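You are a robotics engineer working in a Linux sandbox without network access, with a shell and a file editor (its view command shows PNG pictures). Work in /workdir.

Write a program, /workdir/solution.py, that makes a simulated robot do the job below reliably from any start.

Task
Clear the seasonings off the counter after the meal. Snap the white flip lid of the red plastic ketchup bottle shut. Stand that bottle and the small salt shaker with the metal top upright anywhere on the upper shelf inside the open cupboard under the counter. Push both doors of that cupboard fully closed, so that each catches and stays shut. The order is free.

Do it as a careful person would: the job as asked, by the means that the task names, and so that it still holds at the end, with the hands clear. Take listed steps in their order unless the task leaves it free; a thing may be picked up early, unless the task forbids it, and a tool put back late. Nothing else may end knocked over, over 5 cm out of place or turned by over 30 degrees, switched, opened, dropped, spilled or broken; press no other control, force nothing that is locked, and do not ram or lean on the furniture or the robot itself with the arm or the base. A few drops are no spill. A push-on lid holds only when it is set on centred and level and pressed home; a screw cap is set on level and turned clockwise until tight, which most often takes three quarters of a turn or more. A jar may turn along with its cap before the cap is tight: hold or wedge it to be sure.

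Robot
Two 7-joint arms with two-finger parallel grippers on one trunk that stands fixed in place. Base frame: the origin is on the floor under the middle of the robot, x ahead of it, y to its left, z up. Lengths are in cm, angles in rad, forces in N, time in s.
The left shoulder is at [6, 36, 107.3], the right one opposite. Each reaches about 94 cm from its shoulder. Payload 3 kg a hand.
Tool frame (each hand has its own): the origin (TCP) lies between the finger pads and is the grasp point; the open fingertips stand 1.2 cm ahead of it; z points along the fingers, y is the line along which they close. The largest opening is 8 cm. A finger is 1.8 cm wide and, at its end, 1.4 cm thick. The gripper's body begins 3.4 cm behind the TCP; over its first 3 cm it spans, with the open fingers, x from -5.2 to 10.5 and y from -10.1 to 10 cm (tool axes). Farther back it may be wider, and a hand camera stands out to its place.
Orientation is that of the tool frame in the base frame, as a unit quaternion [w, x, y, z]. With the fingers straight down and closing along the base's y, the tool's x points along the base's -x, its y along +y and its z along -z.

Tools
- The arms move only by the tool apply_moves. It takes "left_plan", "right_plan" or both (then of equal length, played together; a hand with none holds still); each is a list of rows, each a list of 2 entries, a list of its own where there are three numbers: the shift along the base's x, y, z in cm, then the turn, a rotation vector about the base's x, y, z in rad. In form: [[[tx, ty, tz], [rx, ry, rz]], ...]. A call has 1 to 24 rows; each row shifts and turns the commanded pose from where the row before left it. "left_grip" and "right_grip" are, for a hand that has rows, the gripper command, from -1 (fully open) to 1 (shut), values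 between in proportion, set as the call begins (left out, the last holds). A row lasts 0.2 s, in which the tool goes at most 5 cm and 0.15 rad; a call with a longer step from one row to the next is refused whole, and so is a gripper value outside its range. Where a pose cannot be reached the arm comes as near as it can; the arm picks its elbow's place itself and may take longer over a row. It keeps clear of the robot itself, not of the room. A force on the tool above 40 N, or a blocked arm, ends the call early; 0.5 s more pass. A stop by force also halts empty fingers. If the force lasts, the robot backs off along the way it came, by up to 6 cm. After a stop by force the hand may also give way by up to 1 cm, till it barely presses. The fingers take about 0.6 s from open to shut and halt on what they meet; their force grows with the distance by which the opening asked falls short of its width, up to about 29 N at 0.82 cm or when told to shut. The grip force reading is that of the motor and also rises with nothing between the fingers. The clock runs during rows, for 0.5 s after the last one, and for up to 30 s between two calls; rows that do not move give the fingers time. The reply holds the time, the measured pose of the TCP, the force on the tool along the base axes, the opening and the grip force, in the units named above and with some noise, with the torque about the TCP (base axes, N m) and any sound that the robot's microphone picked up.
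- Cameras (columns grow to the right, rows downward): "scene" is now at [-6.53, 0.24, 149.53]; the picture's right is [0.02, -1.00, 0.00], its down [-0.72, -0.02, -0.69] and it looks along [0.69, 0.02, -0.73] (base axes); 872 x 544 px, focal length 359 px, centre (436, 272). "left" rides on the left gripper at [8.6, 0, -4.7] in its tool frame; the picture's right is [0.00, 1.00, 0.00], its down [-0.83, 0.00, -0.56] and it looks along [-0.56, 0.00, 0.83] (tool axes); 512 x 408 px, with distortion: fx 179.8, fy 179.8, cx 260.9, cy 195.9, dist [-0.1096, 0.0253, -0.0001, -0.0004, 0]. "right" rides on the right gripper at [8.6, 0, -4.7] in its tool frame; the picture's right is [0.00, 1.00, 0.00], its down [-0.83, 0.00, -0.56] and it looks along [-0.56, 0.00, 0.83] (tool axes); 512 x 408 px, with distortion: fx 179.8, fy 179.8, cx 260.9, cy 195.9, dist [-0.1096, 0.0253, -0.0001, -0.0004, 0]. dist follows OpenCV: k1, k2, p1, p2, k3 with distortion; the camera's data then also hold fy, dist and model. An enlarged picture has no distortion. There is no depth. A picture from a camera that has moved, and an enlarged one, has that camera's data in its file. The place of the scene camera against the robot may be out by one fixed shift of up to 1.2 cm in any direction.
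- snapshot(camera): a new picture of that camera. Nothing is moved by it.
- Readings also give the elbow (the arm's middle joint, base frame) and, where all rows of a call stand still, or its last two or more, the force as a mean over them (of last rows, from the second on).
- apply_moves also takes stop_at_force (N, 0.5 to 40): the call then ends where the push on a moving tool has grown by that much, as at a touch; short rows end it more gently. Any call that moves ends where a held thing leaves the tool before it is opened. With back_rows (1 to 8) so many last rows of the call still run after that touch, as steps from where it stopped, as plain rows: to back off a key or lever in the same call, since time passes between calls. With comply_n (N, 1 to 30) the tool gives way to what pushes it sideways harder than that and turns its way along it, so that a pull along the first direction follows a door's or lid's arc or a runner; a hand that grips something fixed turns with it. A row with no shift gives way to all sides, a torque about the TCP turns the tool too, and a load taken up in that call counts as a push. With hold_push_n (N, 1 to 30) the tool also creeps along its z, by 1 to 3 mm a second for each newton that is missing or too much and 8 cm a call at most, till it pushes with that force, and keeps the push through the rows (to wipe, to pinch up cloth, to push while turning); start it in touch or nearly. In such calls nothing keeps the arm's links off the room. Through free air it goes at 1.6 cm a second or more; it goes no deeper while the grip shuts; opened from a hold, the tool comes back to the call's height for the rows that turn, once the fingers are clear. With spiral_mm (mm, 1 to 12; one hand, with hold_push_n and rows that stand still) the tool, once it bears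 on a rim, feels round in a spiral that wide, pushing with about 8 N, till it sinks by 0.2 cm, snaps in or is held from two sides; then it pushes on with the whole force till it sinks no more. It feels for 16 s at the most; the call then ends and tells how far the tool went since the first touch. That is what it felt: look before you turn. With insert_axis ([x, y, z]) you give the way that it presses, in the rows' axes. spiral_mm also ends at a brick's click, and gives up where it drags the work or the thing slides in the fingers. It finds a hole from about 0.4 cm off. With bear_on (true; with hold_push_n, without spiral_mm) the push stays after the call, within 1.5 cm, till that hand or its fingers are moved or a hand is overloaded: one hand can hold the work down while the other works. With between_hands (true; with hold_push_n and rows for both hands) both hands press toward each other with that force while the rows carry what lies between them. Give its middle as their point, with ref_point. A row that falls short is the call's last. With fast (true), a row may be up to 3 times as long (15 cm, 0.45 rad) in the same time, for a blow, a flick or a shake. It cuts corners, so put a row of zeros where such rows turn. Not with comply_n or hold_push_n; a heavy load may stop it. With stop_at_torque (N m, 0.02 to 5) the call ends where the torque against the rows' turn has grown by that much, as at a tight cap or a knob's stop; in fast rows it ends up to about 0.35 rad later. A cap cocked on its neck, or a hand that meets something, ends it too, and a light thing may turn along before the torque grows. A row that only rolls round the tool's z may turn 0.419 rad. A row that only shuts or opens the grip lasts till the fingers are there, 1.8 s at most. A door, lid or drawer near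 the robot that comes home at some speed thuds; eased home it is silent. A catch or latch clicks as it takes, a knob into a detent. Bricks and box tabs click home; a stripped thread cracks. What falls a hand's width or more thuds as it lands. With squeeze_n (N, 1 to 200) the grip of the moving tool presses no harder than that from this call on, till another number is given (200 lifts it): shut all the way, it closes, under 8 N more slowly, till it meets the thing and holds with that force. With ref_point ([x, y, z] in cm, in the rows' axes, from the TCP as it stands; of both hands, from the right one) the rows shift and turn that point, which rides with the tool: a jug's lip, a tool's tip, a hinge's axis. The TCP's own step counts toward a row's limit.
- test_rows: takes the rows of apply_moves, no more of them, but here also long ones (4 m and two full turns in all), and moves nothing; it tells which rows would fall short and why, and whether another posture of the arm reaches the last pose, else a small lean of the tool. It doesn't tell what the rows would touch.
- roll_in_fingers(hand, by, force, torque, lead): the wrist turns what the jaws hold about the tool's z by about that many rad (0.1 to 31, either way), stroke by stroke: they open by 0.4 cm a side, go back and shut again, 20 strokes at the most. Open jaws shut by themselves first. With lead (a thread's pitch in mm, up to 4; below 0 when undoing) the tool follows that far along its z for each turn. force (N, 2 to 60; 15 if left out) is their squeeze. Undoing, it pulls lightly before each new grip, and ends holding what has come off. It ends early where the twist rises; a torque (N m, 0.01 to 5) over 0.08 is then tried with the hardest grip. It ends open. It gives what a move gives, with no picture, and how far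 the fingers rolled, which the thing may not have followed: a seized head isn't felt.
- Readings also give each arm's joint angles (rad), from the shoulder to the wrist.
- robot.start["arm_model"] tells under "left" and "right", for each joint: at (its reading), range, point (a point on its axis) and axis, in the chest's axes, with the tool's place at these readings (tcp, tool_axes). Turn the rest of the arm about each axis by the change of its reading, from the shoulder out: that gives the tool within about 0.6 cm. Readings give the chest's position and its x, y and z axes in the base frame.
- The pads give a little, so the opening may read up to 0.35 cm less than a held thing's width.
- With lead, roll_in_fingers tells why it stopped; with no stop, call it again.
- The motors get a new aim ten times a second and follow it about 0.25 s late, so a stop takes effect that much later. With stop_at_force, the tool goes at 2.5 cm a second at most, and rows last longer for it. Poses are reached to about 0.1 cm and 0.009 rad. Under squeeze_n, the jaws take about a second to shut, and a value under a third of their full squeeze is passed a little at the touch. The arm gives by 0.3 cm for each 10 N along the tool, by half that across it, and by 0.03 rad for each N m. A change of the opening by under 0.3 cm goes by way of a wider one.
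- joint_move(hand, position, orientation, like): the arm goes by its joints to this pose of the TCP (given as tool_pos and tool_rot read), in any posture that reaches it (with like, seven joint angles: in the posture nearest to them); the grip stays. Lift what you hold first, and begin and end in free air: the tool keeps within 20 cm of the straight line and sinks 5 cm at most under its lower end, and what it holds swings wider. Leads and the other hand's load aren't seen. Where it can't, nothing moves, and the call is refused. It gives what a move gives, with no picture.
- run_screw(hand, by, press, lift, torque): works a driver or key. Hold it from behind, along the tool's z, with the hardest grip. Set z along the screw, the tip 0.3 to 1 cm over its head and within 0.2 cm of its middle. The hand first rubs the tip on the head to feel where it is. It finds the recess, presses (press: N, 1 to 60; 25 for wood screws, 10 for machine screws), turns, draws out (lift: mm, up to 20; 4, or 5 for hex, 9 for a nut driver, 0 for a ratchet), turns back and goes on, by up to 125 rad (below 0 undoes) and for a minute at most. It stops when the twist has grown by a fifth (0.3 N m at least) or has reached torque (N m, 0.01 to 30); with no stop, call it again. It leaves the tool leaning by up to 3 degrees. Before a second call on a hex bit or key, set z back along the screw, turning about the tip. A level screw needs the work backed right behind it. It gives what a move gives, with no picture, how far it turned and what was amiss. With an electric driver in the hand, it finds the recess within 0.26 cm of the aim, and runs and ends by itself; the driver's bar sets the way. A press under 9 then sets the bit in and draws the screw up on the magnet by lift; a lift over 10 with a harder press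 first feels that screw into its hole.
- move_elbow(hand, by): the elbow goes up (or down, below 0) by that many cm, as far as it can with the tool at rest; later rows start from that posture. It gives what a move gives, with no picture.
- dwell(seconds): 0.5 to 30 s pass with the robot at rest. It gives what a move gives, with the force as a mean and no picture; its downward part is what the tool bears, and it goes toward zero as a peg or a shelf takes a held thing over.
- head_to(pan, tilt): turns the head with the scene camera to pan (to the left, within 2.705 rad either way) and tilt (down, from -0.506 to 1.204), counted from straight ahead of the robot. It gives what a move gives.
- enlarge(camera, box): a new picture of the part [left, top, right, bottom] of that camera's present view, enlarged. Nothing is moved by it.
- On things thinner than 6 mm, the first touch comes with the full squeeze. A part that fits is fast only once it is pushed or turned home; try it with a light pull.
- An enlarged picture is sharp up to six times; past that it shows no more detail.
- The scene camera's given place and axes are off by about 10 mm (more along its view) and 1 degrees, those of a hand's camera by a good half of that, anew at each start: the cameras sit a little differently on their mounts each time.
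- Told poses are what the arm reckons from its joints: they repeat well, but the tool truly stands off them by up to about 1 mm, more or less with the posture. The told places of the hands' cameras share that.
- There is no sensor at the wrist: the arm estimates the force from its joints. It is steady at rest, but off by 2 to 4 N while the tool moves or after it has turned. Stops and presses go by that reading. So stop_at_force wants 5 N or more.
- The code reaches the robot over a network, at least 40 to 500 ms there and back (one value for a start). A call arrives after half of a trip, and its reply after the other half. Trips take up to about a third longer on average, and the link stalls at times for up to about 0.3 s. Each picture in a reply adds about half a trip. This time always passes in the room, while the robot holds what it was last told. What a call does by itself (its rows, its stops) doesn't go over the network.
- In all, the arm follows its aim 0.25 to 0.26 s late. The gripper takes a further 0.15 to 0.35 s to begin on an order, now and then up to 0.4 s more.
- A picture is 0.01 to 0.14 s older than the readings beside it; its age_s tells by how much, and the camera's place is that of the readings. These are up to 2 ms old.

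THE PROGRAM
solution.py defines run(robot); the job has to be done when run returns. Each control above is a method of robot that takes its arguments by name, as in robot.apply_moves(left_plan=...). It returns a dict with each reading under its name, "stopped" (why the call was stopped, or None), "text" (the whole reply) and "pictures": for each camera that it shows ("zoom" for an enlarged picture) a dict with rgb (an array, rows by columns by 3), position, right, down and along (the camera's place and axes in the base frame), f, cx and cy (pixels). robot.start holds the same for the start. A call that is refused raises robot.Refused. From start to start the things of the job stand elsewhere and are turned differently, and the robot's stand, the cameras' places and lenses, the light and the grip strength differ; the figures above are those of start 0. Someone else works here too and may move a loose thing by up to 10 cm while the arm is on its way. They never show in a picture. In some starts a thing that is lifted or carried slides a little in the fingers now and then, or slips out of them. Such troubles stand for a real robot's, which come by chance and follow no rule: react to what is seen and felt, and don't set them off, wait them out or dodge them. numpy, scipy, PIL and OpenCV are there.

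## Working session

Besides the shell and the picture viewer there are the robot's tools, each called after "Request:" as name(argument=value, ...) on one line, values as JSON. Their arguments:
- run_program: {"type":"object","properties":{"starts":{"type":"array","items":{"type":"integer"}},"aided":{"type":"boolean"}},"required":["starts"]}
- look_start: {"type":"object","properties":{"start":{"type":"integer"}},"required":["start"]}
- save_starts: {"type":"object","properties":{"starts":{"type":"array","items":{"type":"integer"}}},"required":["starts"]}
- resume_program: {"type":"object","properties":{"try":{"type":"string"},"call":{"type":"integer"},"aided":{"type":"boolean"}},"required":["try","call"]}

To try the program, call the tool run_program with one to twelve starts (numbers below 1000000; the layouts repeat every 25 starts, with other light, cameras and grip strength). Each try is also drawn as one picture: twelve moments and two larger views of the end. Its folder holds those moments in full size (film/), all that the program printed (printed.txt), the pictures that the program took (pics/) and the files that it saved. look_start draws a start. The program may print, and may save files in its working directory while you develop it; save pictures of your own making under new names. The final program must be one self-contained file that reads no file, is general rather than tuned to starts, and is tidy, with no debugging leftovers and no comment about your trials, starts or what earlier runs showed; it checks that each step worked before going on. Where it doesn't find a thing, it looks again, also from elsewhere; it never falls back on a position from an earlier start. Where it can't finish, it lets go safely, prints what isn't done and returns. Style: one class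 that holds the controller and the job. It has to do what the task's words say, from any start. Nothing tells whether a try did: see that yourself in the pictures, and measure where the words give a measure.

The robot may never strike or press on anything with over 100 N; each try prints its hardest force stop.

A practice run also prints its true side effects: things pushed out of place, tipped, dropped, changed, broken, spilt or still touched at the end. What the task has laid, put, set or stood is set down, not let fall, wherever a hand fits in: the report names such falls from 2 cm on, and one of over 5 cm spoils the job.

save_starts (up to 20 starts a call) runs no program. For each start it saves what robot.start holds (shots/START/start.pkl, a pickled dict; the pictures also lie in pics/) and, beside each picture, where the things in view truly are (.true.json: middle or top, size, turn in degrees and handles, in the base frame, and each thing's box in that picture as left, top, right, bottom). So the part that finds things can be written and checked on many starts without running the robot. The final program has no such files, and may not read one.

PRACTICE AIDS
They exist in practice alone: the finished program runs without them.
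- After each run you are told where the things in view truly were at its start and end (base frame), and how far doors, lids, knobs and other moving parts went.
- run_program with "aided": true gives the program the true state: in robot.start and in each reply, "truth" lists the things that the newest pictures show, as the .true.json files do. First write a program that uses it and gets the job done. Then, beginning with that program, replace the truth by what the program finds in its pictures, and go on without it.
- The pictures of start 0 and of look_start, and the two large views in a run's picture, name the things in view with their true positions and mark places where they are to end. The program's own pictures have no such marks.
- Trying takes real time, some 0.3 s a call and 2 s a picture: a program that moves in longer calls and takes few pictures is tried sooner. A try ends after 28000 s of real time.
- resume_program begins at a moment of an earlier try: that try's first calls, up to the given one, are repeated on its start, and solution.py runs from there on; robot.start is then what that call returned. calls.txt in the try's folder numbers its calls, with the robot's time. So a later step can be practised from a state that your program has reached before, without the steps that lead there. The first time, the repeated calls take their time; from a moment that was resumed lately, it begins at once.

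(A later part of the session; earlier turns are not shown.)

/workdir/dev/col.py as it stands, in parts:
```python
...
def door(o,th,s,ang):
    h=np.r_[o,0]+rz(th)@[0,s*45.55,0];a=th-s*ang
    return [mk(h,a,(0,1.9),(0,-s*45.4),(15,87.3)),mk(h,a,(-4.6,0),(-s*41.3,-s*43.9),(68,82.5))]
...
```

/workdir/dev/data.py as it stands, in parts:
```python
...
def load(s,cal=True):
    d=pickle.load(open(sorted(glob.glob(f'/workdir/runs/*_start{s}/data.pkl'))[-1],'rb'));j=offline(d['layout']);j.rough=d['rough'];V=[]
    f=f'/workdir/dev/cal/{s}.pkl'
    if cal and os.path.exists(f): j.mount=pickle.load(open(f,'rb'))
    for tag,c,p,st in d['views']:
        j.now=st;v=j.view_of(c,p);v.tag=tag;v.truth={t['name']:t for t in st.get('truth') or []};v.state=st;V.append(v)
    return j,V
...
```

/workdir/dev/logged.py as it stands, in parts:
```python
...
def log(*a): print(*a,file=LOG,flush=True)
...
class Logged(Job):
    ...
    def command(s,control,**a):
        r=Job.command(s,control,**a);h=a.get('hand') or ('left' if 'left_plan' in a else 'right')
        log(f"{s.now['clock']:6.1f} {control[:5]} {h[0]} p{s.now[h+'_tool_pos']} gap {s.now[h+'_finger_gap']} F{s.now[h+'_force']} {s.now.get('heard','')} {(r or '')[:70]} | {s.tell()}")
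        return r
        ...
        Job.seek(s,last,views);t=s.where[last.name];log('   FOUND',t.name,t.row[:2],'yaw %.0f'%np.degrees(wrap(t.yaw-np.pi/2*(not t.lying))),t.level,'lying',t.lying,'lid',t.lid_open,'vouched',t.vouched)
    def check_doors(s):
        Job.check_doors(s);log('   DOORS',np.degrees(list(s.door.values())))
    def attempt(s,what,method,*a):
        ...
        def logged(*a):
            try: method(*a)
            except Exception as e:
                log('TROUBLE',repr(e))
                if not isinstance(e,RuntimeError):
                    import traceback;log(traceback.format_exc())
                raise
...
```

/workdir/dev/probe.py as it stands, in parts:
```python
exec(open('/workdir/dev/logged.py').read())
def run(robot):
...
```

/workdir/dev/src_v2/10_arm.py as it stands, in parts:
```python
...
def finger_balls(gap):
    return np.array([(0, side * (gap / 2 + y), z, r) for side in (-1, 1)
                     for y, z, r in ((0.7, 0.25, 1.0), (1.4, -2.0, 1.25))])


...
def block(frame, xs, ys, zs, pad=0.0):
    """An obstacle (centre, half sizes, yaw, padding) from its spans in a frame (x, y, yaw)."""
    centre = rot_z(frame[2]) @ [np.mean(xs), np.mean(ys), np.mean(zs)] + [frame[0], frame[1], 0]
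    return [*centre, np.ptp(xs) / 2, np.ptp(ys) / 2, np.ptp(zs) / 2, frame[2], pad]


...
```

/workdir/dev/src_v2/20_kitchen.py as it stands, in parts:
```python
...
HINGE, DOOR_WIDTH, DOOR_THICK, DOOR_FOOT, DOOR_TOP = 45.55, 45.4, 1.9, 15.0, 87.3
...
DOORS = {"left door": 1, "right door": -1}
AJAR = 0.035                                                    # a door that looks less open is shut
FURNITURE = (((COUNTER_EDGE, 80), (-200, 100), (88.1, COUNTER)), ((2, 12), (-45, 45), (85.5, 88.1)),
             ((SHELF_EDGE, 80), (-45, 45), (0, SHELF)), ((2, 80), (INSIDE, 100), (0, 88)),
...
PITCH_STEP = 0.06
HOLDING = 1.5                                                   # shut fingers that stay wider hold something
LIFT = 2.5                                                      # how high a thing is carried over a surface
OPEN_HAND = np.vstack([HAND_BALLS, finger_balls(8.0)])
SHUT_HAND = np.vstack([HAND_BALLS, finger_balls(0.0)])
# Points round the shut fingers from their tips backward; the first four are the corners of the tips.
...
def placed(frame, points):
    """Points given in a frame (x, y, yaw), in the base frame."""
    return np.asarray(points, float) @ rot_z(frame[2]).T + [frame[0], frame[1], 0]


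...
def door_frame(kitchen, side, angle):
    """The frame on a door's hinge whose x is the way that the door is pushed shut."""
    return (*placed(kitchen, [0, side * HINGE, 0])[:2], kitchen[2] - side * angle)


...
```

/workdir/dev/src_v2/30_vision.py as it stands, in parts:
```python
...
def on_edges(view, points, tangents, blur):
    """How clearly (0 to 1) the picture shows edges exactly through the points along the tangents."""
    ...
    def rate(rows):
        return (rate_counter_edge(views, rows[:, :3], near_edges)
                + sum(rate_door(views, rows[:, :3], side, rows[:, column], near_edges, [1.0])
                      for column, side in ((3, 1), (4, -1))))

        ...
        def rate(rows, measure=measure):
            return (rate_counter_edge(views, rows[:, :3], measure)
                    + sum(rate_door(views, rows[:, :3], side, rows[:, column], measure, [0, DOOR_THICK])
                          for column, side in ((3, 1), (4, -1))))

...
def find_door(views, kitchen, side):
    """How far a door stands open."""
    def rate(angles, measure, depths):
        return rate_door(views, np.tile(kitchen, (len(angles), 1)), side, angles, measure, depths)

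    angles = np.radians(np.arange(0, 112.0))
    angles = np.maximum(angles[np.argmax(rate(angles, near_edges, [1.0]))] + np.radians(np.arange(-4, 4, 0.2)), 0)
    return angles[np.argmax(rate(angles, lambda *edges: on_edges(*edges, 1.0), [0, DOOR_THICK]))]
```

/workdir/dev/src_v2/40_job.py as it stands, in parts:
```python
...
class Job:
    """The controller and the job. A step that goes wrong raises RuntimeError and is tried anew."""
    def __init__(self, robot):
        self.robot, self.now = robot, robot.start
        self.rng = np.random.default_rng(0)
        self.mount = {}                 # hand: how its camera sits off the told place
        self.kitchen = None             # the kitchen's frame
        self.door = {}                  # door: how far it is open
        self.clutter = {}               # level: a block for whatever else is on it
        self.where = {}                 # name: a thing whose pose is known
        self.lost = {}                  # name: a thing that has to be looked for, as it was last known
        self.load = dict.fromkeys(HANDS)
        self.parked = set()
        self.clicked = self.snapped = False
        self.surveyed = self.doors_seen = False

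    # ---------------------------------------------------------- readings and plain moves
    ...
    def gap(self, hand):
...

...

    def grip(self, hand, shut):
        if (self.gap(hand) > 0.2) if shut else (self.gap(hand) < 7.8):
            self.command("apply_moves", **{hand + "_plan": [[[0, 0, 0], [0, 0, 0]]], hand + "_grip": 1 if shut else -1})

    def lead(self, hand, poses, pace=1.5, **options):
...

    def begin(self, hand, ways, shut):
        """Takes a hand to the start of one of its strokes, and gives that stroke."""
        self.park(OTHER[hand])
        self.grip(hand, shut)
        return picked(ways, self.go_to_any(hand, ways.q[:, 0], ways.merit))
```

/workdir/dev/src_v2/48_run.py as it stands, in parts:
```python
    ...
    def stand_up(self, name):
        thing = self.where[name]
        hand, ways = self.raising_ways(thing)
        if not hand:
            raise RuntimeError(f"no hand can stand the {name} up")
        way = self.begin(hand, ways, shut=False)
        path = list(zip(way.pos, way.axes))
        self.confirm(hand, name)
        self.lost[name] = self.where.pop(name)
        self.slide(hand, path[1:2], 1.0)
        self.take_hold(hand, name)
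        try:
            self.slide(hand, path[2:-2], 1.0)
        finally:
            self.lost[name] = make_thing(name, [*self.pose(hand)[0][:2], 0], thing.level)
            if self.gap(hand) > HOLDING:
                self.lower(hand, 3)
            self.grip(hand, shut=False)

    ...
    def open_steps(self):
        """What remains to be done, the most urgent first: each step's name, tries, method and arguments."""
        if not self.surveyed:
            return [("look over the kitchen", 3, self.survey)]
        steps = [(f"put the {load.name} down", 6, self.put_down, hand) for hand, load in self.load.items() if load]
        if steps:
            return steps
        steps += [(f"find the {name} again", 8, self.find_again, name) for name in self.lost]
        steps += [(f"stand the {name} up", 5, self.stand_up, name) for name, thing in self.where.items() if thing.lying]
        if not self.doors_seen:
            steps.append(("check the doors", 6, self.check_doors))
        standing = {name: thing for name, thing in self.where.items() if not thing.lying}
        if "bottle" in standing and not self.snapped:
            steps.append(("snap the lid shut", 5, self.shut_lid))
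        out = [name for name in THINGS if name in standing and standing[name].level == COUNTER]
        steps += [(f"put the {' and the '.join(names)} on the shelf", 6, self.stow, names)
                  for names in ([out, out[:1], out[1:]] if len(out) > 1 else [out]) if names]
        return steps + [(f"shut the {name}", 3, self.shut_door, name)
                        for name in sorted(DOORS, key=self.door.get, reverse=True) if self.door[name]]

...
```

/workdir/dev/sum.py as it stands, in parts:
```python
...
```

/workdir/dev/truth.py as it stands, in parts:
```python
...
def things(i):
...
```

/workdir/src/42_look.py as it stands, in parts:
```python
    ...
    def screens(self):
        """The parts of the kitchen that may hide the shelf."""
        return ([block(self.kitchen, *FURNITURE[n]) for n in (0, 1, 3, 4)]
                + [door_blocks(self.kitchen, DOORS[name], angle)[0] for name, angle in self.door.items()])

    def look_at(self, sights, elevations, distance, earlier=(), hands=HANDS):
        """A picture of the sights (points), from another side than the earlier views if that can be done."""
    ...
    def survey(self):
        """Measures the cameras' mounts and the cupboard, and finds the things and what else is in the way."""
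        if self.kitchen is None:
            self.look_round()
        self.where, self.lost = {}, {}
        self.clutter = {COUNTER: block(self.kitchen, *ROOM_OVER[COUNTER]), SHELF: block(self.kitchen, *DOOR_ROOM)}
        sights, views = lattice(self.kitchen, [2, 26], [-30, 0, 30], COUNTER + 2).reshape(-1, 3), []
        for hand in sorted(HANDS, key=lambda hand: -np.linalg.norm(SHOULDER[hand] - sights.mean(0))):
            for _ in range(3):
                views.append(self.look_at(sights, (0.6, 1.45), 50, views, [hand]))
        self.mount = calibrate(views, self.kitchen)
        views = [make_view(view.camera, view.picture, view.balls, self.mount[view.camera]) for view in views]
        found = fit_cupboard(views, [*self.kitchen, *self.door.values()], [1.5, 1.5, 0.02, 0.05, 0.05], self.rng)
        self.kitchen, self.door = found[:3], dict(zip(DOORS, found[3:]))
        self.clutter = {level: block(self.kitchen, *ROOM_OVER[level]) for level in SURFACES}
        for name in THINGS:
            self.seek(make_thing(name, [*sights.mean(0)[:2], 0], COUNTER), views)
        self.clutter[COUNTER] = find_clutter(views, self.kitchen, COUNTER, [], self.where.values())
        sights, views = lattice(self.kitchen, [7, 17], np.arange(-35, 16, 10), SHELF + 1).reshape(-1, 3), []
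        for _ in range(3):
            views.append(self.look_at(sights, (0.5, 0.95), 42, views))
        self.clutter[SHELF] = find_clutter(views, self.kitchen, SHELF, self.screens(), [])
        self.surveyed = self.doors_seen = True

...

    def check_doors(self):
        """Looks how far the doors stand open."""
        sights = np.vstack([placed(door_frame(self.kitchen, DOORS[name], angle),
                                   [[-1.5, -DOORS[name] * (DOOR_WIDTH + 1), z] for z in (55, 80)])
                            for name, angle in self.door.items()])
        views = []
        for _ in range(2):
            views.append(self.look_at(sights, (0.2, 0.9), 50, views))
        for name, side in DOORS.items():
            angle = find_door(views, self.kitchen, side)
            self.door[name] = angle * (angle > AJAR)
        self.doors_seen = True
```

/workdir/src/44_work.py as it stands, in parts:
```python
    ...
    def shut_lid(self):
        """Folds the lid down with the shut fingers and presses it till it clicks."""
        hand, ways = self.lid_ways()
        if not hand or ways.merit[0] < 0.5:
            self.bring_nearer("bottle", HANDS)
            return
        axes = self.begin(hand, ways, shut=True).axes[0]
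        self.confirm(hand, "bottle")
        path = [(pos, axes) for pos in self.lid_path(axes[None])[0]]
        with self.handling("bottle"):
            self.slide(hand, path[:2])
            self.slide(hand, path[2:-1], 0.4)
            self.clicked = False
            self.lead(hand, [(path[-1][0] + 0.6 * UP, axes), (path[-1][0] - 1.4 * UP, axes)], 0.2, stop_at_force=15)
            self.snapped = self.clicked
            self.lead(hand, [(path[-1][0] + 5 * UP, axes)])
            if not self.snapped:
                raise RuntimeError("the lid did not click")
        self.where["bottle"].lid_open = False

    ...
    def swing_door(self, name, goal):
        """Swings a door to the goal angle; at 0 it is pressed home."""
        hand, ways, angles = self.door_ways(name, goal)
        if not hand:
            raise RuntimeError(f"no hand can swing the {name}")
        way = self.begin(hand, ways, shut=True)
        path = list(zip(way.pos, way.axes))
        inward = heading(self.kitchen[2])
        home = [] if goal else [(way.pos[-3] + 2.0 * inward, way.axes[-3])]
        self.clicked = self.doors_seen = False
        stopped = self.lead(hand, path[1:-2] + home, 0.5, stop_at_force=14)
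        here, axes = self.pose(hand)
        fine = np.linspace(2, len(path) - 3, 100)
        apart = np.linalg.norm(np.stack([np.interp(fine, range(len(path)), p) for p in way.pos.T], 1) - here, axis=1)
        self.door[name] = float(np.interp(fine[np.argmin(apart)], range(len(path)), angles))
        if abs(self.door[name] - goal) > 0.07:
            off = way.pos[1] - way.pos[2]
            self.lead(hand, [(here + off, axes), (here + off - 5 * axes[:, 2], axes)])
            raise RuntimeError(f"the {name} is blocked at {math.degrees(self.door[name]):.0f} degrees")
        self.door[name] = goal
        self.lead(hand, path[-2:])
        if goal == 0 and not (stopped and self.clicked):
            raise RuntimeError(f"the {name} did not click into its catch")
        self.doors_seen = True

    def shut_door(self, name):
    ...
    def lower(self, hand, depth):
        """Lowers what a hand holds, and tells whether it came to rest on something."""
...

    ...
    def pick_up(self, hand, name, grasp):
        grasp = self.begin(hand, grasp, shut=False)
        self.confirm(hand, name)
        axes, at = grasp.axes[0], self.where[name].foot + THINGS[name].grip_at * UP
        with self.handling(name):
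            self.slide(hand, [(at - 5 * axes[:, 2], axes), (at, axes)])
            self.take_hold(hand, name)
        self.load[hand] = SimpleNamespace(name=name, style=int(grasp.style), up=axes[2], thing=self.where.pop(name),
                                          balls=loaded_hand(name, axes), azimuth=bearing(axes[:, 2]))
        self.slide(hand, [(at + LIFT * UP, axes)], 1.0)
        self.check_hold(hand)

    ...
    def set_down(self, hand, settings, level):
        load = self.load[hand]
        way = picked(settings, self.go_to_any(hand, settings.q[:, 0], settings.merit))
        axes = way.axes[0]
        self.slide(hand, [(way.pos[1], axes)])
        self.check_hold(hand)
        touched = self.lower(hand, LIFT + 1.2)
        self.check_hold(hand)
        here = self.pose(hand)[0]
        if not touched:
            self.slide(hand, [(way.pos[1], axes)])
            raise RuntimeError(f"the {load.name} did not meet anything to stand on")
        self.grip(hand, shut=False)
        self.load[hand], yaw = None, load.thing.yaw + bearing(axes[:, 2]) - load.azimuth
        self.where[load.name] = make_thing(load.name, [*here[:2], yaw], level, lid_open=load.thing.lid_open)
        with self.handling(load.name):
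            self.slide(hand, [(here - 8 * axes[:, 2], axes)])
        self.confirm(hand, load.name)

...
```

```bash
cd /workdir && python3 - <<'E'
def sub(f,a,b):
    s=open(f).read();assert s.count(a)==1,(f,a,s.count(a));open(f,'w').write(s.replace(a,b))
s=open('src/42_look.py').read()
i=s.index('    def check_doors(self):')
s=s[:i]+'''    def check_door(self, name):
        """Looks how far a door stands open; what the hand felt holds unless an open door is clearly seen."""
        side, views = DOORS[name], []
        frame = door_frame(self.kitchen, side, max(self.door[name], 0.3))
        sights = placed(frame, [[0, -side * radius, DOOR_TOP + 2] for radius in (22, 34, 46)])
        for _ in range(2):
            views.append(self.look_at(sights, (0.7, 1.3), 40, views))
        self.door[name] = find_door(views, self.kitchen, side) or self.door[name]
        self.doubted.remove(name)
'''
open('src/42_look.py','w').write(s)
sub('src/42_look.py','self.surveyed = self.doors_seen = True','self.surveyed = True')
sub('src/42_look.py','''        """The parts of the kitchen that may hide the shelf."""
        return ([block(''','''        """The parts of the robot's body and of the kitchen that may hide things."""
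        return (OWN_BLOCKS + [block(''')
sub('src/40_job.py','''        self.parked = set()
        self.clicked = self.snapped = False
        self.surveyed = self.doors_seen = False
''','''        self.doubted = set()            # doors that may not be where they were left
        self.parked = set()
        self.surveyed = self.clicked = self.snapped = False
''')
sub('src/44_work.py','''        self.clicked = self.doors_seen = False
''','''        self.clicked = False
        self.doubted.add(name)
''')
sub('src/44_work.py','''        self.doors_seen = True
''','''        self.doubted.remove(name)
''')
sub('src/48_run.py','''        if not self.doors_seen:
            steps.append(("check the doors", 6, self.check_doors))
''','''        steps += [(f"look at the {name}", 4, self.check_door, name) for name in self.doubted]
''')
sub('src/30_vision.py','''    """How far a door stands open."""''','''    """How far a door stands open; None if no open door shows clearly."""''')
sub('src/30_vision.py','''    angles = np.radians(np.arange(0, 112.0))
    angles = np.maximum(angles[np.argmax(rate(angles, near_edges, [1.0]))] + np.radians(np.arange(-4, 4, 0.2)), 0)
    return angles[np.argmax(rate(angles, lambda *edges: on_edges(*edges, 1.0), [0, DOOR_THICK]))]
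''','''    angles = np.radians(np.arange(9, 112.0))
    angles = angles[np.argmax(rate(angles, near_edges, [1.0]))] + np.radians(np.arange(-4, 4, 0.2))
    rating = rate(angles, lambda *edges: on_edges(*edges, 1.0), [0, DOOR_THICK])
    return angles[np.argmax(rating)] if rating.max() > 20 else None
''')
sub('src/20_kitchen.py','AJAR = 0.035                                                    # a door that looks less open is shut\n','')
# two-stage opening
sub('src/40_job.py','''    def grip(self, hand, shut):
        if (self.gap(hand) > 0.2) if shut else (self.gap(hand) < 7.8):
            self.command("apply_moves", **{hand + "_plan": [[[0, 0, 0], [0, 0, 0]]], hand + "_grip": 1 if shut else -1})
''','''    def grip(self, hand, opening):
        if abs(self.gap(hand) - opening) > 0.2:
            self.command("apply_moves", **{hand + "_plan": [[[0, 0, 0], [0, 0, 0]]], hand + "_grip": 1 - opening / 4})

    def let_go(self, hand):
        """Opens the fingers a little, so that what they held can settle between them, and then fully."""
        self.grip(hand, min(self.gap(hand) + 0.9, OPEN))
        self.grip(hand, OPEN)
''')
sub('src/40_job.py','''    def begin(self, hand, ways, shut):''','''    def begin(self, hand, ways, opening):''')
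sub('src/40_job.py','''        self.grip(hand, shut)
''','''        self.grip(hand, opening)
''')
sub('src/44_work.py','''        self.grip(hand, shut=False)
        self.load[hand], yaw''','''        self.let_go(hand)
        self.load[hand], yaw''')
sub('src/48_run.py','''                self.lower(hand, 3)
            self.grip(hand, shut=False)''','''                self.lower(hand, 3)
            self.let_go(hand)''')
import glob
for f in glob.glob('src/4*.py'):
    s=open(f).read();open(f,'w').write(s.replace('shut=False','OPEN').replace('shut=True','SHUT'))
sub('src/20_kitchen.py','''HOLDING = 1.5                                                   # shut fingers that stay wider hold something
''','''SHUT, HOLDING, OPEN = 0.0, 1.5, 8.0                             # shut fingers wider than HOLDING hold something
''')
sub('src/20_kitchen.py','finger_balls(8.0)','finger_balls(OPEN)');sub('src/20_kitchen.py','finger_balls(0.0)','finger_balls(SHUT)')
sub('dev/logged.py','''    def check_doors(s):
        Job.check_doors(s);''','''    def check_door(s,name):
        Job.check_door(s,name);''')
E
grep -n "shut=\|doors_seen\|AJAR" src/*.py
cat > dev/t_door.py <<'E'
exec(open('/workdir/dev/logged.py').read())
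class T(Logged):
    def swing_door(s,name,goal):
        Logged.swing_door(s,name,goal);was=s.door[name];s.doubted.add(name);n=len(s.out)
        s.check_door(name);log('   DOORTEST',name,n,'%.1f %.1f'%(np.degrees(was),np.degrees(s.door[name])));s.door[name]=was
def run(robot): T(robot).run()
E
echo "exec(open('/workdir/dev/t_door.py').read())" > solution.py
```

```text
(no output)
```

Request:
run_program(starts=[200,207,213,214,215,216], aided=true)

```text
start 200: the program ran to its end; ended at 342 s after 166 calls; force stops 1, the hardest at 40 N; side effects: none; picture: runs/021_start200/film.png
truly, at the start (base frame, cm): tomato ketchup bottle flip lid middle [82.9, 4.6, 113.0], turned to 100.0 degrees (shut 0.0, open 150.0); tomato ketchup bottle middle [80.8, 6.3, 101.2], turned -129.0 degrees; salt shaker middle [71.5, 33.0, 95.8], turned 22.0 degrees; left cupboard door middle [64.3, 40.5, 51.3], turned to 20.0 degrees (shut 0.0, open 108.0); right cupboard door middle [48.5, -28.0, 51.3], turned to 90.0 degrees (shut 0.0, open 108.0)
truly, at the end (base frame, cm): salt shaker middle [78.8, 8.2, 56.7], turned -5.0 degrees; left cupboard door middle [72.2, 39.5, 51.3], turned to -0.0 degrees (shut 0.0, open 108.0); right cupboard door middle [72.2, -6.1, 51.3], turned to -0.0 degrees (shut 0.0, open 108.0)
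truly, parts that move: tomato ketchup bottle flip lid turns from 0 (shut) to 150 (open) degrees: 100 at the start, -0 to 100 on the way, -0 at the end; left cupboard door turns from 0 (shut) to 108 (open) degrees: 20 at the start, -0 to 20 on the way, -0 at the end; right cupboard door turns from 0 (shut) to 108 (open) degrees: 90 at the start, -0 to 90 on the way, -0 at the end; kitchen scale tare button slides from 0 (shut) to 2 (open) mm: -0 at the start, -0 to -0 on the way, -0 at the end; top drawer slides from 0 (shut) to 475 (open) mm: 0 at the start, 0 to 0 on the way, 0 at the end; second drawer slides from 0 (shut) to 475 (open) mm: 0 at the start, 0 to 0 on the way, 0 at the end
The job is done.

start 207: the program ran to its end; ended at 328 s after 164 calls; force stops 0; side effects: none; picture: runs/021_start207/film.png
truly, at the start (base frame, cm): tomato ketchup bottle flip lid middle [85.3, -63.7, 113.0], turned to 100.0 degrees (shut 0.0, open 150.0); tomato ketchup bottle middle [83.2, -61.9, 101.2], turned -131.0 degrees; top cupboard shelf top [90.3, -73.7, 52.3], turned -135.0 degrees; salt shaker middle [65.8, -73.6, 95.8], turned 33.0 degrees; left cupboard door middle [81.2, -31.0, 51.3], turned to 20.0 degrees (shut 0.0, open 108.0); right cupboard door middle [21.6, -68.2, 51.3], turned to 90.0 degrees (shut 0.0, open 108.0)
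truly, at the end (base frame, cm): tomato ketchup bottle flip lid middle [57.3, -79.2, 72.3], turned to -0.0 degrees (shut 0.0, open 150.0); tomato ketchup bottle middle [57.3, -79.3, 62.0], turned -163.0 degrees; salt shaker middle [62.6, -70.1, 56.7], turned 13.0 degrees; left cupboard door middle [86.0, -37.3, 51.3], turned to -0.0 degrees (shut 0.0, open 108.0); right cupboard door middle [23.1, -66.9, 51.3], turned to 85.0 degrees (shut 0.0, open 108.0)
truly, parts that move: tomato ketchup bottle flip lid turns from 0 (shut) to 150 (open) degrees: 100 at the start, -0 to 100 on the way, -0 at the end; left cupboard door turns from 0 (shut) to 108 (open) degrees: 20 at the start, -0 to 20 on the way, -0 at the end; right cupboard door turns from 0 (shut) to 108 (open) degrees: 90 at the start, 85 to 90 on the way, 85 at the end; kitchen scale tare button slides from 0 (shut) to 2 (open) mm: -0 at the start, -0 to -0 on the way, -0 at the end; top drawer slides from 0 (shut) to 475 (open) mm: 0 at the start, 0 to 0 on the way, 0 at the end
Trouble while trying to shut the right door: the right door is blocked at 85 degrees
Trouble while trying to shut the right door: the right door is blocked at 85 degrees
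Trouble while trying to shut the right door: the right door is blocked at 85 degrees
Not done: shut the right door

start 213: the program ran to its end; ended at 326 s after 160 calls; force stops 0; side effects: none; picture: runs/021_start213/film.png
truly, at the start (base frame, cm): tomato ketchup bottle flip lid middle [77.5, 39.0, 113.0], turned to 100.0 degrees (shut 0.0, open 150.0); tomato ketchup bottle middle [79.2, 41.1, 101.2], turned 142.0 degrees; salt shaker middle [91.8, 26.0, 95.8], turned 36.0 degrees; left cupboard door middle [64.3, 40.5, 51.3], turned to 20.0 degrees (shut 0.0, open 108.0); right cupboard door middle [48.5, -28.0, 51.3], turned to 90.0 degrees (shut 0.0, open 108.0)
truly, at the end (base frame, cm): salt shaker middle [78.8, 9.9, 56.7], turned 25.0 degrees; left cupboard door middle [72.2, 39.5, 51.3], turned to -0.0 degrees (shut 0.0, open 108.0); right cupboard door middle [72.2, -6.1, 51.3], turned to -0.0 degrees (shut 0.0, open 108.0)
truly, parts that move: tomato ketchup bottle flip lid turns from 0 (shut) to 150 (open) degrees: 100 at the start, -0 to 100 on the way, -0 at the end; left cupboard door turns from 0 (shut) to 108 (open) degrees: 20 at the start, -0 to 20 on the way, -0 at the end; right cupboard door turns from 0 (shut) to 108 (open) degrees: 90 at the start, -0 to 90 on the way, -0 at the end; kitchen scale tare button slides from 0 (shut) to 2 (open) mm: -0 at the start, -0 to -0 on the way, -0 at the end
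The job is done.

start 214: the program ran to its end; ended at 521 s after 245 calls; force stops 4, the hardest at 44 N; side effects: none; picture: runs/021_start214/film.png
truly, at the start (base frame, cm): tomato ketchup bottle flip lid middle [74.9, 37.9, 113.0], turned to 100.0 degrees (shut 0.0, open 150.0); tomato ketchup bottle middle [77.6, 37.6, 101.2], turned 85.0 degrees; salt shaker middle [86.1, -1.7, 95.8], turned -29.0 degrees; left cupboard door middle [38.0, 24.7, 51.3], turned to 20.0 degrees (shut 0.0, open 108.0); right cupboard door middle [75.3, -34.9, 51.3], turned to 90.0 degrees (shut 0.0, open 108.0); kitchen scale tare button middle [52.6, 56.2, 93.3], slid to -0.0 (shut 0.0, open 0.2)
truly, at the end (base frame, cm): tomato ketchup bottle flip lid middle [78.7, 8.9, 72.3], turned to -0.0 degrees (shut 0.0, open 150.0); tomato ketchup bottle middle [78.7, 8.9, 62.0], turned 149.0 degrees; left cupboard door middle [44.3, 29.5, 51.3], turned to -0.0 degrees (shut 0.0, open 108.0); right cupboard door middle [76.6, -2.7, 51.3], turned to -0.0 degrees (shut 0.0, open 108.0)
truly, parts that move: tomato ketchup bottle flip lid turns from 0 (shut) to 150 (open) degrees: 100 at the start, -0 to 100 on the way, -0 at the end; left cupboard door turns from 0 (shut) to 108 (open) degrees: 20 at the start, -0 to 46.1 on the way, -0 at the end; right cupboard door turns from 0 (shut) to 108 (open) degrees: 90 at the start, -0 to 90 on the way, -0 at the end; kitchen scale tare button slides from 0 (shut) to 2 (open) mm: -0 at the start, -0 to -0 on the way, -0 at the end; dial turns from 0 (shut) to 355 (open) degrees: 0 at the start, 0 to 0 on the way, 0 at the end
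Trouble while trying to put the bottle on the shelf: the left arm was stopped (stopped (left hand): the force on the tool passed its limit at 40 N (the readings are from after the stop); the commanded pose is now the measured one)
Trouble while trying to put the bottle down: the left arm was stopped (stopped (left hand): the force on the tool passed its limit at 44 N (the readings are from after the stop); the commanded pose is now the measured one)
Trouble while trying to put the bottle down: the left arm was stopped (stopped (left hand): the force on the tool passed its limit at 40 N (the readings are from after the stop); the commanded pose is now the measured one)
Trouble while trying to put the bottle down: the left arm was stopped (stopped (left hand): the force on the tool passed its limit at 40 N (the readings are from after the stop); the commanded pose is now the measured one)
Trouble while trying to put the bottle down: the bottle is not seen where it should be
The job is done.

start 215: the program ran to its end; ended at 460 s after 206 calls; force stops 0; side effects: none; picture: runs/021_start215/film.png
truly, at the start (base frame, cm): tomato ketchup bottle flip lid middle [87.7, 11.0, 113.0], turned to 100.0 degrees (shut 0.0, open 150.0); tomato ketchup bottle middle [89.9, 9.4, 101.2], turned 53.0 degrees; salt shaker middle [66.7, -44.3, 95.8], turned 167.0 degrees; left cupboard door middle [54.3, 10.5, 51.3], turned to 20.0 degrees (shut 0.0, open 108.0); right cupboard door middle [38.5, -58.0, 51.3], turned to 90.0 degrees (shut 0.0, open 108.0)
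truly, at the end (base frame, cm): tomato ketchup bottle flip lid middle [69.8, -21.2, 72.3], turned to -0.0 degrees (shut 0.0, open 150.0); tomato ketchup bottle middle [69.7, -21.2, 62.0], turned 44.0 degrees; top cupboard shelf top [91.0, -13.3, 52.3], turned -90.0 degrees; salt shaker middle [70.0, -42.8, 56.7], turned -170.0 degrees; left cupboard door middle [62.2, 9.5, 51.3], turned to -0.0 degrees (shut 0.0, open 108.0); right cupboard door middle [62.2, -36.1, 51.3], turned to -0.0 degrees (shut 0.0, open 108.0)
truly, parts that move: tomato ketchup bottle flip lid turns from 0 (shut) to 150 (open) degrees: 100 at the start, -0 to 100 on the way, -0 at the end; left cupboard door turns from 0 (shut) to 108 (open) degrees: 20 at the start, -0 to 54.7 on the way, -0 at the end; right cupboard door turns from 0 (shut) to 108 (open) degrees: 90 at the start, -0 to 90 on the way, -0 at the end; kitchen scale tare button slides from 0 (shut) to 2 (open) mm: -0 at the start, -0 to -0 on the way, -0 at the end; top drawer slides from 0 (shut) to 475 (open) mm: 0 at the start, 0 to 0 on the way, 0 at the end; second drawer slides from 0 (shut) to 475 (open) mm: 0 at the start, 0 to 0 on the way, 0 at the end; third drawer slides from 0 (shut) to 475 (open) mm: 0 at the start, 0 to 0 on the way, 0 at the end; front left burner knob turns from 0 (shut) to 165 (open) degrees: 0 at the start, 0 to 0 on the way, 0 at the end
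The job is done.

start 216: the program ran to its end; ended at 310 s after 150 calls; force stops 0; side effects: none; picture: runs/021_start216/film.png
truly, at the start (base frame, cm): tomato ketchup bottle flip lid middle [42.3, 85.4, 113.0], turned to 100.0 degrees (shut 0.0, open 150.0); tomato ketchup bottle middle [45.0, 85.7, 101.2], turned 96.0 degrees; top cupboard shelf top [33.3, 101.0, 52.3], turned 0.0 degrees; salt shaker middle [33.1, 92.8, 95.8], turned -25.0 degrees; left cupboard door middle [9.5, 64.3, 51.3], turned to 20.0 degrees (shut 0.0, open 108.0); right cupboard door middle [78.0, 48.5, 51.3], turned to 90.0 degrees (shut 0.0, open 108.0)
truly, at the end (base frame, cm): tomato ketchup bottle flip lid middle [56.2, 81.8, 72.3], turned to -0.0 degrees (shut 0.0, open 150.0); tomato ketchup bottle middle [56.2, 81.8, 62.0], turned -167.0 degrees; salt shaker middle [45.3, 79.2, 56.7], turned 151.0 degrees; left cupboard door middle [10.5, 72.2, 51.3], turned to -0.0 degrees (shut 0.0, open 108.0); right cupboard door middle [56.1, 72.2, 51.3], turned to -0.0 degrees (shut 0.0, open 108.0)
truly, parts that move: tomato ketchup bottle flip lid turns from 0 (shut) to 150 (open) degrees: 100 at the start, -0 to 100 on the way, -0 at the end; left cupboard door turns from 0 (shut) to 108 (open) degrees: 20 at the start, -0 to 20 on the way, -0 at the end; right cupboard door turns from 0 (shut) to 108 (open) degrees: 90 at the start, -0 to 90 on the way, -0 at the end; dial turns from 0 (shut) to 355 (open) degrees: 0 at the start, 0 to 0 on the way, 0 at the end
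The job is done.
```

```bash
cd /workdir && python3 dev/sum.py 021; grep -h "DOORTEST\|RSS" runs/021_*/log.txt; grep -n -B14 -A6 "passed its limit" runs/021_start200/log.txt | cut -c1-260
```

```text
200 |lotk b34 F s26 F |stls b26 |ptbatsots s20 s10 |ptbots b35 b40 |strd DOORS [20.19 55.2 ] DOORS [20.19 20.2 ] DOORS [20.19  0.  ] |stld DOORS [0. 0.] |ctlh |ctrh CPU 61
207 |lotk b31 F s21 F |stls b24 |ptbatsots s14 s13 |ptbots b29 b32 |strd !!the right door is blocked at 85 degrees') |latrd DOORS [19.81 85.2 ] |strd !!the right door is blocked at 85 degrees') |latrd DOORS [19.81 85.  ] |strd !!the right door is blocked at 85 degrees') |latrd DOORS [19.81 85.2 ] |stld DOORS [ 0.  85.2] |ctlh |ctrh CPU 54
213 |lotk b41 F s23 F |stls b42 |ptbatsots s17 s12 |ptbots b39 b43 |strd DOORS [19.92 56.2 ] DOORS [19.92 20.2 ] DOORS [19.92  0.  ] |stld DOORS [0. 0.] |ctlh |ctrh CPU 58
214 |lotk b36 F s19 F |stls b40 |ptbatsots DOORS [45.6  90.43] s11 s10 |ptbots b33 !!the left arm was stopped (stopped (left hand): the force on the tool |ptbd !!the left arm was stopped (stopped (left hand): the force on the tool |ptbd !!the left arm was stopped (stopped (left hand): the force on the tool |ptbd !!the left arm was stopped (stopped (left hand): the force on the tool |ptbd b002 !!the bottle is not seen where it should be') |ftba bL46 F |stbu bL37 |ftba b36 F |ptbots b30 b36 |strd DOORS [45.84 55.  ] DOORS [45.84 20.4 ] DOORS [45.84  0.  ] |stld DOORS [20.2  0. ] DOORS [0. 0.] |ctlh |ctrh CPU 88
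215 |lotk b43 F s28 F |stls b36 |ptbatsots DOORS [54.4  91.17] s14 s10 |ptbots b47 b43 |strd DOORS [54.43 55.6 ] DOORS [54.43 20.  ] DOORS [54.43  0.  ] |stld DOORS [20.  0.] DOORS [0. 0.] |ctlh |ctrh CPU 72
216 |lotk b41 F s23 F |stls b33 |ptbatsots s15 s19 |ptbots b41 b37 |strd DOORS [19.91 55.  ] DOORS [19.91 20.  ] DOORS [19.91  0.  ] |stld DOORS [0. 0.] |ctlh |ctrh CPU 52
   DOORTEST right door 21 55.1 55.2
   DOORTEST right door 23 20.1 20.2
   DOORTEST right door 25 0.0 0.0
   DOORTEST left door 27 0.0 0.0
   DOORTEST left door 27 0.0 0.0
   DOORTEST right door 21 55.2 56.2
   DOORTEST right door 23 20.1 20.2
   DOORTEST right door 25 0.0 0.0
   DOORTEST left door 27 0.0 0.0
   DOORTEST left door 17 45.8 45.6
   DOORTEST right door 34 54.9 55.0
   DOORTEST right door 36 20.1 20.4
   DOORTEST right door 38 0.0 0.0
   DOORTEST left door 40 20.1 20.2
   DOORTEST left door 42 0.0 0.0
   DOORTEST left door 17 54.4 54.4
   DOORTEST right door 23 55.6 55.6
   DOORTEST right door 25 20.1 20.0
   DOORTEST right door 27 0.0 0.0
   DOORTEST left door 29 20.1 20.0
   DOORTEST left door 31 0.0 0.0
   DOORTEST right door 21 54.8 55.0
   DOORTEST right door 23 20.1 20.0
   DOORTEST right door 25 0.0 0.0
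   DOORTEST left door 27 0.0 0.0
154- 261.8 apply r p[55.55, 3.47, 91.78] gap 7.99 F[-0.1, -0.3, -0.8]   | b[81.4, -8.9, 62.0] tilt 0 s[78.8, 8.2, 56.7] tilt 0 [-0.0, 20.0, 20.4]
155- 264.1 joint r p[54.52, -12.45, 117.93] gap 7.99 F[-0.3, 2.2, -2.7]   | b[81.4, -8.9, 62.0] tilt 0 s[78.8, 8.2, 56.7] tilt 0 [-0.0, 20.0, 20.4]
156-   PIC 23 right look_at
157- 267.2 joint r p[45.96, 16.36, 114.92] gap 7.99 F[2.2, -2.7, -1.0]   | b[81.4, -8.9, 62.0] tilt 0 s[78.8, 8.2, 56.7] tilt 0 [-0.0, 20.0, 20.4]
158-   PIC 24 right look_at
159-   DOORS [20.19 20.2 ]
160-   DOORTEST right door 23 20.1 20.2
161- 270.6 apply r p[45.91, 16.4, 114.95] gap 0.0 F[3.0, -2.1, -1.3]   | b[81.4, -8.9, 62.0] tilt 0 s[78.8, 8.2, 56.7] tilt 0 [-0.0, 20.0, 20.4]
162- 272.4 joint r p[63.52, -24.9, 109.93] gap 0.0 F[3.5, -2.4, 0.4]   | b[81.4, -8.9, 62.0] tilt 0 s[78.8, 8.2, 56.7] tilt 0 [-0.0, 20.0, 20.4]
163- 274.2 joint r p[48.87, -60.78, 102.53] gap 0.0 F[1.1, -3.0, -0.7]   | b[81.4, -8.9, 62.0] tilt 0 s[78.8, 8.2, 56.7] tilt 0 [-0.0, 20.0, 20.4]
164- 276.0 joint r p[61.54, -38.61, 87.36] gap 0.0 F[3.1, -2.3, -0.2]   | b[81.4, -8.9, 62.0] tilt 0 s[78.8, 8.2, 56.7] tilt 0 [-0.0, 20.0, 20.4]
165- 277.1 joint r p[59.51, -28.03, 78.66] gap 0.0 F[5.1, -1.8, -2.7]   | b[81.4, -8.9, 62.0] tilt 0 s[78.8, 8.2, 56.7] tilt 0 [-0.0, 20.0, 20.4]
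166- 279.1 joint r p[52.65, -3.56, 69.85] gap 0.0 F[6.8, -3.1, -2.7]   | b[81.4, -8.9, 62.0] tilt 0 s[78.8, 8.2, 56.7] tilt 0 [-0.0, 20.0, 20.4]
167- 285.2 apply r p[62.96, -0.1, 68.98] gap 0.0 F[-0.8, -0.5, 2.3]   | b[81.4, -8.9, 62.0] tilt 0 s[78.8, 8.2, 56.7] tilt 0 [-0.0, 20.0, 13.4]
168: 288.9 apply r p[69.8, 1.21, 69.06] gap 0.0 F[-2.4, 2.0, -1.0] click stopped in row 16 (right hand): the force on the tool passed its limit | b[81.4, -8.9, 62.0] tilt 0 s[78.8, 8.2, 56.7] tilt 0 [-0.0, 20.0, -0.0]
169- 290.7 apply r p[62.49, 0.63, 69.97] gap 0.0 F[1.0, 2.4, -0.1]   | b[81.4, -8.9, 62.0] tilt 0 s[78.8, 8.2, 56.7] tilt 0 [-0.0, 20.0, -0.0]
170- 293.5 apply r p[62.5, 0.62, 69.94] gap 7.99 F[-0.1, 1.7, 0.2]   | b[81.4, -8.9, 62.0] tilt 0 s[78.8, 8.2, 56.7] tilt 0 [-0.0, 20.0, -0.0]
171- 294.8 joint r p[62.47, 5.14, 81.23] gap 7.99 F[-0.2, 0.1, 0.2]   | b[81.4, -8.9, 62.0] tilt 0 s[78.8, 8.2, 56.7] tilt 0 [-0.0, 20.0, -0.0]
172- 296.9 joint r p[54.88, 4.9, 110.92] gap 7.99 F[0.1, 0.1, 0.5]   | b[81.4, -8.9, 62.0] tilt 0 s[78.8, 8.2, 56.7] tilt 0 [-0.0, 20.0, -0.0]
173- 298.8 joint r p[41.55, -1.28, 116.23] gap 7.99 F[-3.9, 3.2, -1.3]   | b[81.4, -8.9, 62.0] tilt 0 s[78.8, 8.2, 56.7] tilt 0 [-0.0, 20.0, -0.0]
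174-   PIC 25 right look_at
```

```bash
cd /workdir && n=$(grep -n "== put the bottle on the shelf" runs/021_start214/log.txt | head -1 | cut -d: -f1); sed -n "$n,+75p" runs/021_start214/log.txt | cut -c1-240
```

```text
== put the bottle on the shelf 44
 204.7 joint l p[65.17, -5.22, 73.01] gap 7.98 F[-0.5, 0.5, -0.5]   | b[77.6, 37.6, 101.2] tilt 0 s[69.2, 14.0, 56.7] tilt 0 [-0.0, 46.1, 90.0]
 205.6 joint l p[64.69, -8.31, 76.92] gap 7.98 F[0.2, 0.7, -0.6]   | b[77.6, 37.6, 101.2] tilt 0 s[69.2, 14.0, 56.7] tilt 0 [-0.0, 46.1, 90.0]
 207.6 joint l p[66.16, -9.69, 91.37] gap 7.98 F[-0.2, -1.5, -0.9]   | b[77.6, 37.6, 101.2] tilt 0 s[69.2, 14.0, 56.7] tilt 0 [-0.0, 46.1, 90.0]
 208.8 joint l p[68.88, -3.82, 98.86] gap 7.98 F[-0.4, -1.6, -0.9]   | b[77.6, 37.6, 101.2] tilt 0 s[69.2, 14.0, 56.7] tilt 0 [-0.0, 46.1, 90.0]
 210.7 joint l p[73.84, 18.69, 106.71] gap 7.98 F[1.5, -1.3, 0.1]   | b[77.6, 37.6, 101.2] tilt 0 s[69.2, 14.0, 56.7] tilt 0 [-0.0, 46.1, 90.0]
 212.5 joint l p[70.33, 34.61, 110.01] gap 7.98 F[0.5, -3.5, 0.1]   | b[77.6, 37.6, 101.2] tilt 0 s[69.2, 14.0, 56.7] tilt 0 [-0.0, 46.1, 90.0]
   PIC 21 left confirm
   CHECK bottle ly0 z91 fit 0.33 ev 27 d [-0.28 -0.1  -0.03]
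   FIND bottle ly0 n1 fit 0.34 ev 28 at [77.38 37.59  3.04]
 215.4 apply l p[77.82, 37.64, 109.96] gap 7.98 F[0.1, -3.4, 0.9]   | b[77.6, 37.6, 101.2] tilt 0 s[69.2, 14.0, 56.7] tilt 0 [-0.0, 46.1, 90.0]
 217.0 apply l p[77.81, 37.71, 109.94] gap 3.9 F[-1.2, -3.0, 0.4]   | b[77.7, 37.6, 101.2] tilt 0 s[69.2, 14.0, 56.7] tilt 0 [-0.0, 46.1, 90.0]
 218.2 apply l p[77.82, 37.65, 112.62] gap 3.9 F[0.1, -3.5, 0.5]   | b[77.6, 37.8, 101.2] tilt 1 s[69.2, 14.0, 56.7] tilt 0 [0.1, 46.1, 90.0]
 223.7 apply l p[69.13, -7.93, 112.49] gap 3.9 F[0.6, -2.0, -1.2]   | b[70.4, -6.4, 101.3] tilt 11 s[69.2, 14.0, 56.7] tilt 0 [0.2, 46.1, 90.0]
 224.8 joint l p[69.91, -11.65, 111.63] gap 3.9 F[-0.7, -2.4, 0.8]   | b[71.5, -10.2, 100.5] tilt 12 s[69.2, 14.0, 56.7] tilt 0 [0.0, 46.1, 90.0]
 225.9 joint l p[69.41, -14.31, 110.24] gap 4.0 F[-2.0, -4.0, 1.2]  stopped (left hand): the force on the tool passed its limit at 40 N (t | b[71.2, -11.6, 99.9] tilt 20 s[69.2, 14.0, 56.7] tilt 0 [0.1, 46.1, 90.0]
TROUBLE RuntimeError('the left arm was stopped (stopped (left hand): the force on the tool passed its limit at 40 N (the readings are from after the stop); the commanded pose is now the measured one)')
== put the bottle down 49
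 227.3 joint l p[68.84, -15.5, 108.33] gap 4.21 F[-1.2, -3.7, 0.6]  stopped (left hand): the force on the tool passed its limit at 44 N (t | b[70.8, -12.6, 99.2] tilt 25 s[69.2, 14.0, 56.7] tilt 0 [-0.0, 46.1, 90.0]
TROUBLE RuntimeError('the left arm was stopped (stopped (left hand): the force on the tool passed its limit at 44 N (the readings are from after the stop); the commanded pose is now the measured one)')
== put the bottle down 50
 228.7 joint l p[68.06, -16.55, 106.27] gap 4.06 F[-2.5, -4.7, 0.1]  stopped (left hand): the force on the tool passed its limit at 40 N (t | b[70.2, -13.4, 98.3] tilt 31 s[69.2, 14.0, 56.7] tilt 0 [-0.0, 46.1, 90.0]
TROUBLE RuntimeError('the left arm was stopped (stopped (left hand): the force on the tool passed its limit at 40 N (the readings are from after the stop); the commanded pose is now the measured one)')
== put the bottle down 50
 230.1 joint l p[67.77, -16.88, 105.94] gap 4.06 F[-3.5, -4.8, 2.4]  stopped (left hand): the force on the tool passed its limit at 40 N (t | b[70.1, -13.6, 98.1] tilt 33 s[69.2, 14.0, 56.7] tilt 0 [-0.0, 46.1, 90.0]
TROUBLE RuntimeError('the left arm was stopped (stopped (left hand): the force on the tool passed its limit at 40 N (the readings are from after the stop); the commanded pose is now the measured one)')
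== put the bottle down 50
 232.3 joint l p[72.18, -18.53, 109.44] gap 4.05 F[0.4, -2.8, -1.9]   | b[75.0, -16.1, 101.4] tilt 30 s[69.2, 14.0, 56.7] tilt 0 [-0.0, 46.1, 90.0]
 233.6 joint l p[74.48, -19.61, 113.66] gap 4.05 F[-0.2, -1.7, -3.9]   | b[77.5, -17.8, 105.6] tilt 29 s[69.2, 14.0, 56.7] tilt 0 [-0.0, 46.1, 90.0]
 234.8 joint l p[81.1, -2.32, 114.01] gap 4.06 F[0.0, -2.6, -2.0]   | b[83.4, 0.3, 105.9] tilt 29 s[69.2, 14.0, 56.7] tilt 0 [-0.0, 46.1, 90.0]
 236.8 joint l p[80.0, 5.78, 113.48] gap 4.06 F[1.3, -1.9, -1.6]   | b[82.0, 9.0, 105.5] tilt 31 s[69.2, 14.0, 56.7] tilt 0 [-0.0, 46.1, 90.0]
 237.6 apply l p[80.04, 5.7, 112.54] gap 4.06 F[-0.3, -2.6, -3.2]   | b[82.0, 8.9, 104.6] tilt 31 s[69.2, 14.0, 56.7] tilt 0 [-0.0, 46.1, 90.0]
 241.2 apply l p[80.02, 5.67, 109.39] gap 4.06 F[1.2, 0.5, 0.5]  stopped in row 15 (left hand): the force on the tool changed by as muc | b[82.0, 8.9, 101.4] tilt 31 s[69.2, 14.0, 56.7] tilt 0 [-0.0, 46.1, 90.0]
 242.3 apply l p[80.01, 5.67, 109.39] gap 4.98 F[1.1, 0.8, 1.4]   | b[81.6, 9.2, 101.3] tilt 29 s[69.2, 14.0, 56.7] tilt 0 [-0.0, 46.1, 90.0]
 243.5 apply l p[80.0, 5.66, 109.39] gap 7.97 F[1.5, 0.8, 1.0]   | b[81.6, 9.2, 101.2] tilt 29 s[69.2, 14.0, 56.7] tilt 0 [-0.0, 46.1, 90.0]
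 245.3 apply l p[72.7, 2.69, 109.39] gap 7.97 F[1.4, 0.9, 1.2]   | b[80.3, 8.5, 94.0] tilt 90 s[69.2, 14.0, 56.7] tilt 0 [0.0, 46.1, 90.0]
   PIC 22 left confirm
   CHECK bottle ly0 z91 fit -0.02 ev -2 d [ 0.18 -0.35  0.03]
   FIND bottle ly0 n1 fit 0.19 ev 16 at [77.58  5.77  0.09]
TROUBLE RuntimeError('the bottle is not seen where it should be')
== find the bottle again 52
 249.0 apply l p[58.31, -4.08, 119.26] gap 7.97 F[0.1, 0.5, 0.1]   | b[80.3, 8.5, 94.0] tilt 90 s[69.2, 14.0, 56.7] tilt 0 [0.0, 46.1, 90.0]
 251.7 joint l p[59.67, -3.96, 124.16] gap 7.97 F[-0.1, 3.7, 0.5]   | b[80.3, 8.5, 94.0] tilt 90 s[69.2, 14.0, 56.7] tilt 0 [0.0, 46.1, 90.0]
   PIC 23 left look_at
   PIC 24 left seek
   FIND bottle ly0 n2 fit 0.14 ev 23 at [78.13  6.2   2.9 ]
   FIND bottle ly1 n2 fit 0.36 ev 62 at [80.2   8.08  4.09]
 256.1 joint l p[67.06, 1.34, 126.35] gap 7.97 F[-0.1, 2.8, 1.5]   | b[80.3, 8.5, 94.0] tilt 90 s[69.2, 14.0, 56.7] tilt 0 [0.0, 46.1, 90.0]
 257.5 joint l p[76.07, 17.6, 124.95] gap 7.97 F[0.0, 3.1, 1.1]   | b[80.3, 8.5, 94.0] tilt 90 s[69.2, 14.0, 56.7] tilt 0 [0.0, 46.1, 90.0]
 258.8 joint l p[76.15, 20.92, 124.07] gap 7.97 F[0.7, 4.2, 2.1]   | b[80.3, 8.5, 94.0] tilt 90 s[69.2, 14.0, 56.7] tilt 0 [0.0, 46.1, 90.0]
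 260.2 joint l p[72.95, 21.09, 124.5] gap 7.97 F[0.4, 6.5, 0.3]   | b[80.3, 8.5, 94.0] tilt 90 s[69.2, 14.0, 56.7] tilt 0 [0.0, 46.1, 90.0]
   PIC 25 left look_at
   PIC 26 left seek
   CHECK bottle ly1 z91 fit 0.46 ev 44 d [ 0.02 -0.13  0.  ]
   FOUND bottle [80.26  8.09] yaw -125 91.4 lying True lid False vouched False
== stand the bottle up 56
 264.3 joint l p[75.62, 1.53, 101.83] gap 7.97 F[-1.1, 5.6, -0.4]   | b[80.3, 8.5, 94.0] tilt 90 s[69.2, 14.0, 56.7] tilt 0 [0.0, 46.1, 90.0]
   PIC 27 left confirm
   CHECK bottle ly1 z91 fit 0.37 ev 18 d [ 0.01 -0.02 -0.01]
   FIND bottle ly1 n1 fit 0.35 ev 17 at [80.07  8.24  4.12]
 267.3 apply l p[75.44, 1.34, 93.82] gap 7.97 F[-1.6, 6.4, -0.4]   | b[80.3, 8.5, 94.0] tilt 90 s[69.2, 14.0, 56.7] tilt 0 [0.0, 46.1, 90.0]
 269.4 apply l p[75.45, 1.34, 93.84] gap 3.92 F[-1.8, 5.8, -0.2]   | b[80.4, 8.5, 94.0] tilt 90 s[69.2, 14.0, 56.7] tilt 0 [0.0, 46.1, 90.0]
 275.0 apply l p[78.01, 5.68, 103.96] gap 3.92 F[-0.7, 7.5, -2.3]   | b[78.0, 12.7, 98.9] tilt 54 s[69.2, 14.0, 56.7] tilt 0 [-0.0, 46.1, 90.0]
 279.6 apply l p[78.2, 21.62, 111.34] gap 3.92 F[-0.7, 9.5, -4.0]   | b[78.2, 20.4, 102.7] tilt 9 s[69.2, 14.0, 56.7] tilt 0 [-0.0, 46.1, 90.0]
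 281.8 apply l p[78.18, 21.59, 109.93] gap 3.92 F[-0.6, 1.0, 1.9]  stopped in row 8 (left hand): the force on the tool changed by as much | b[78.1, 20.3, 101.3] tilt 9 s[69.2, 14.0, 56.7] tilt 0 [-0.0, 46.1, 90.0]
 283.3 apply l p[78.18, 21.59, 109.93] gap 4.82 F[-0.5, 0.9, 1.3]   | b[78.1, 19.4, 101.3] tilt 3 s[69.2, 14.0, 56.7] tilt 0 [-0.0, 46.1, 90.0]
 284.5 apply l p[78.17, 21.59, 109.93] gap 8.0 F[-0.5, 0.5, 1.2]   | b[78.1, 18.8, 101.2] tilt 0 s[69.2, 14.0, 56.7] tilt 0 [-0.0, 46.1, 90.0]
== find the bottle again 58
 289.8 apply l p[53.36, 31.67, 135.76] gap 8.0 F[0.3, 1.7, 0.2]   | b[78.1, 18.9, 101.2] tilt 0 s[69.2, 14.0, 56.7] tilt 0 [-0.0, 46.1, 90.0]
 291.6 joint l p[58.23, 30.36, 132.62] gap 8.0 F[-1.5, -1.3, 0.3]   | b[78.1, 18.9, 101.2] tilt 0 s[69.2, 14.0, 56.7] tilt 0 [-0.0, 46.1, 90.0]
 293.2 joint l p[63.32, 29.09, 129.93] gap 8.0 F[-1.4, -2.9, 1.6]   | b[78.1, 18.9, 101.2] tilt 0 s[69.2, 14.0, 56.7] tilt 0 [-0.0, 46.1, 90.0]
 294.8 joint l p[65.96, 28.53, 130.03] gap 8.0 F[-0.6, -5.5, 1.3]   | b[78.1, 18.9, 101.2] tilt 0 s[69.2, 14.0, 56.7] tilt 0 [-0.0, 46.1, 90.0]
   PIC 28 left look_at
   PIC 29 left seek
   FIND bottle ly0 n2 fit 0.26 ev 43 at [78.13 18.96 -1.59]
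   FIND bottle ly1 n2 fit 0.09 ev 15 at [79.24 11.39  0.77]
```

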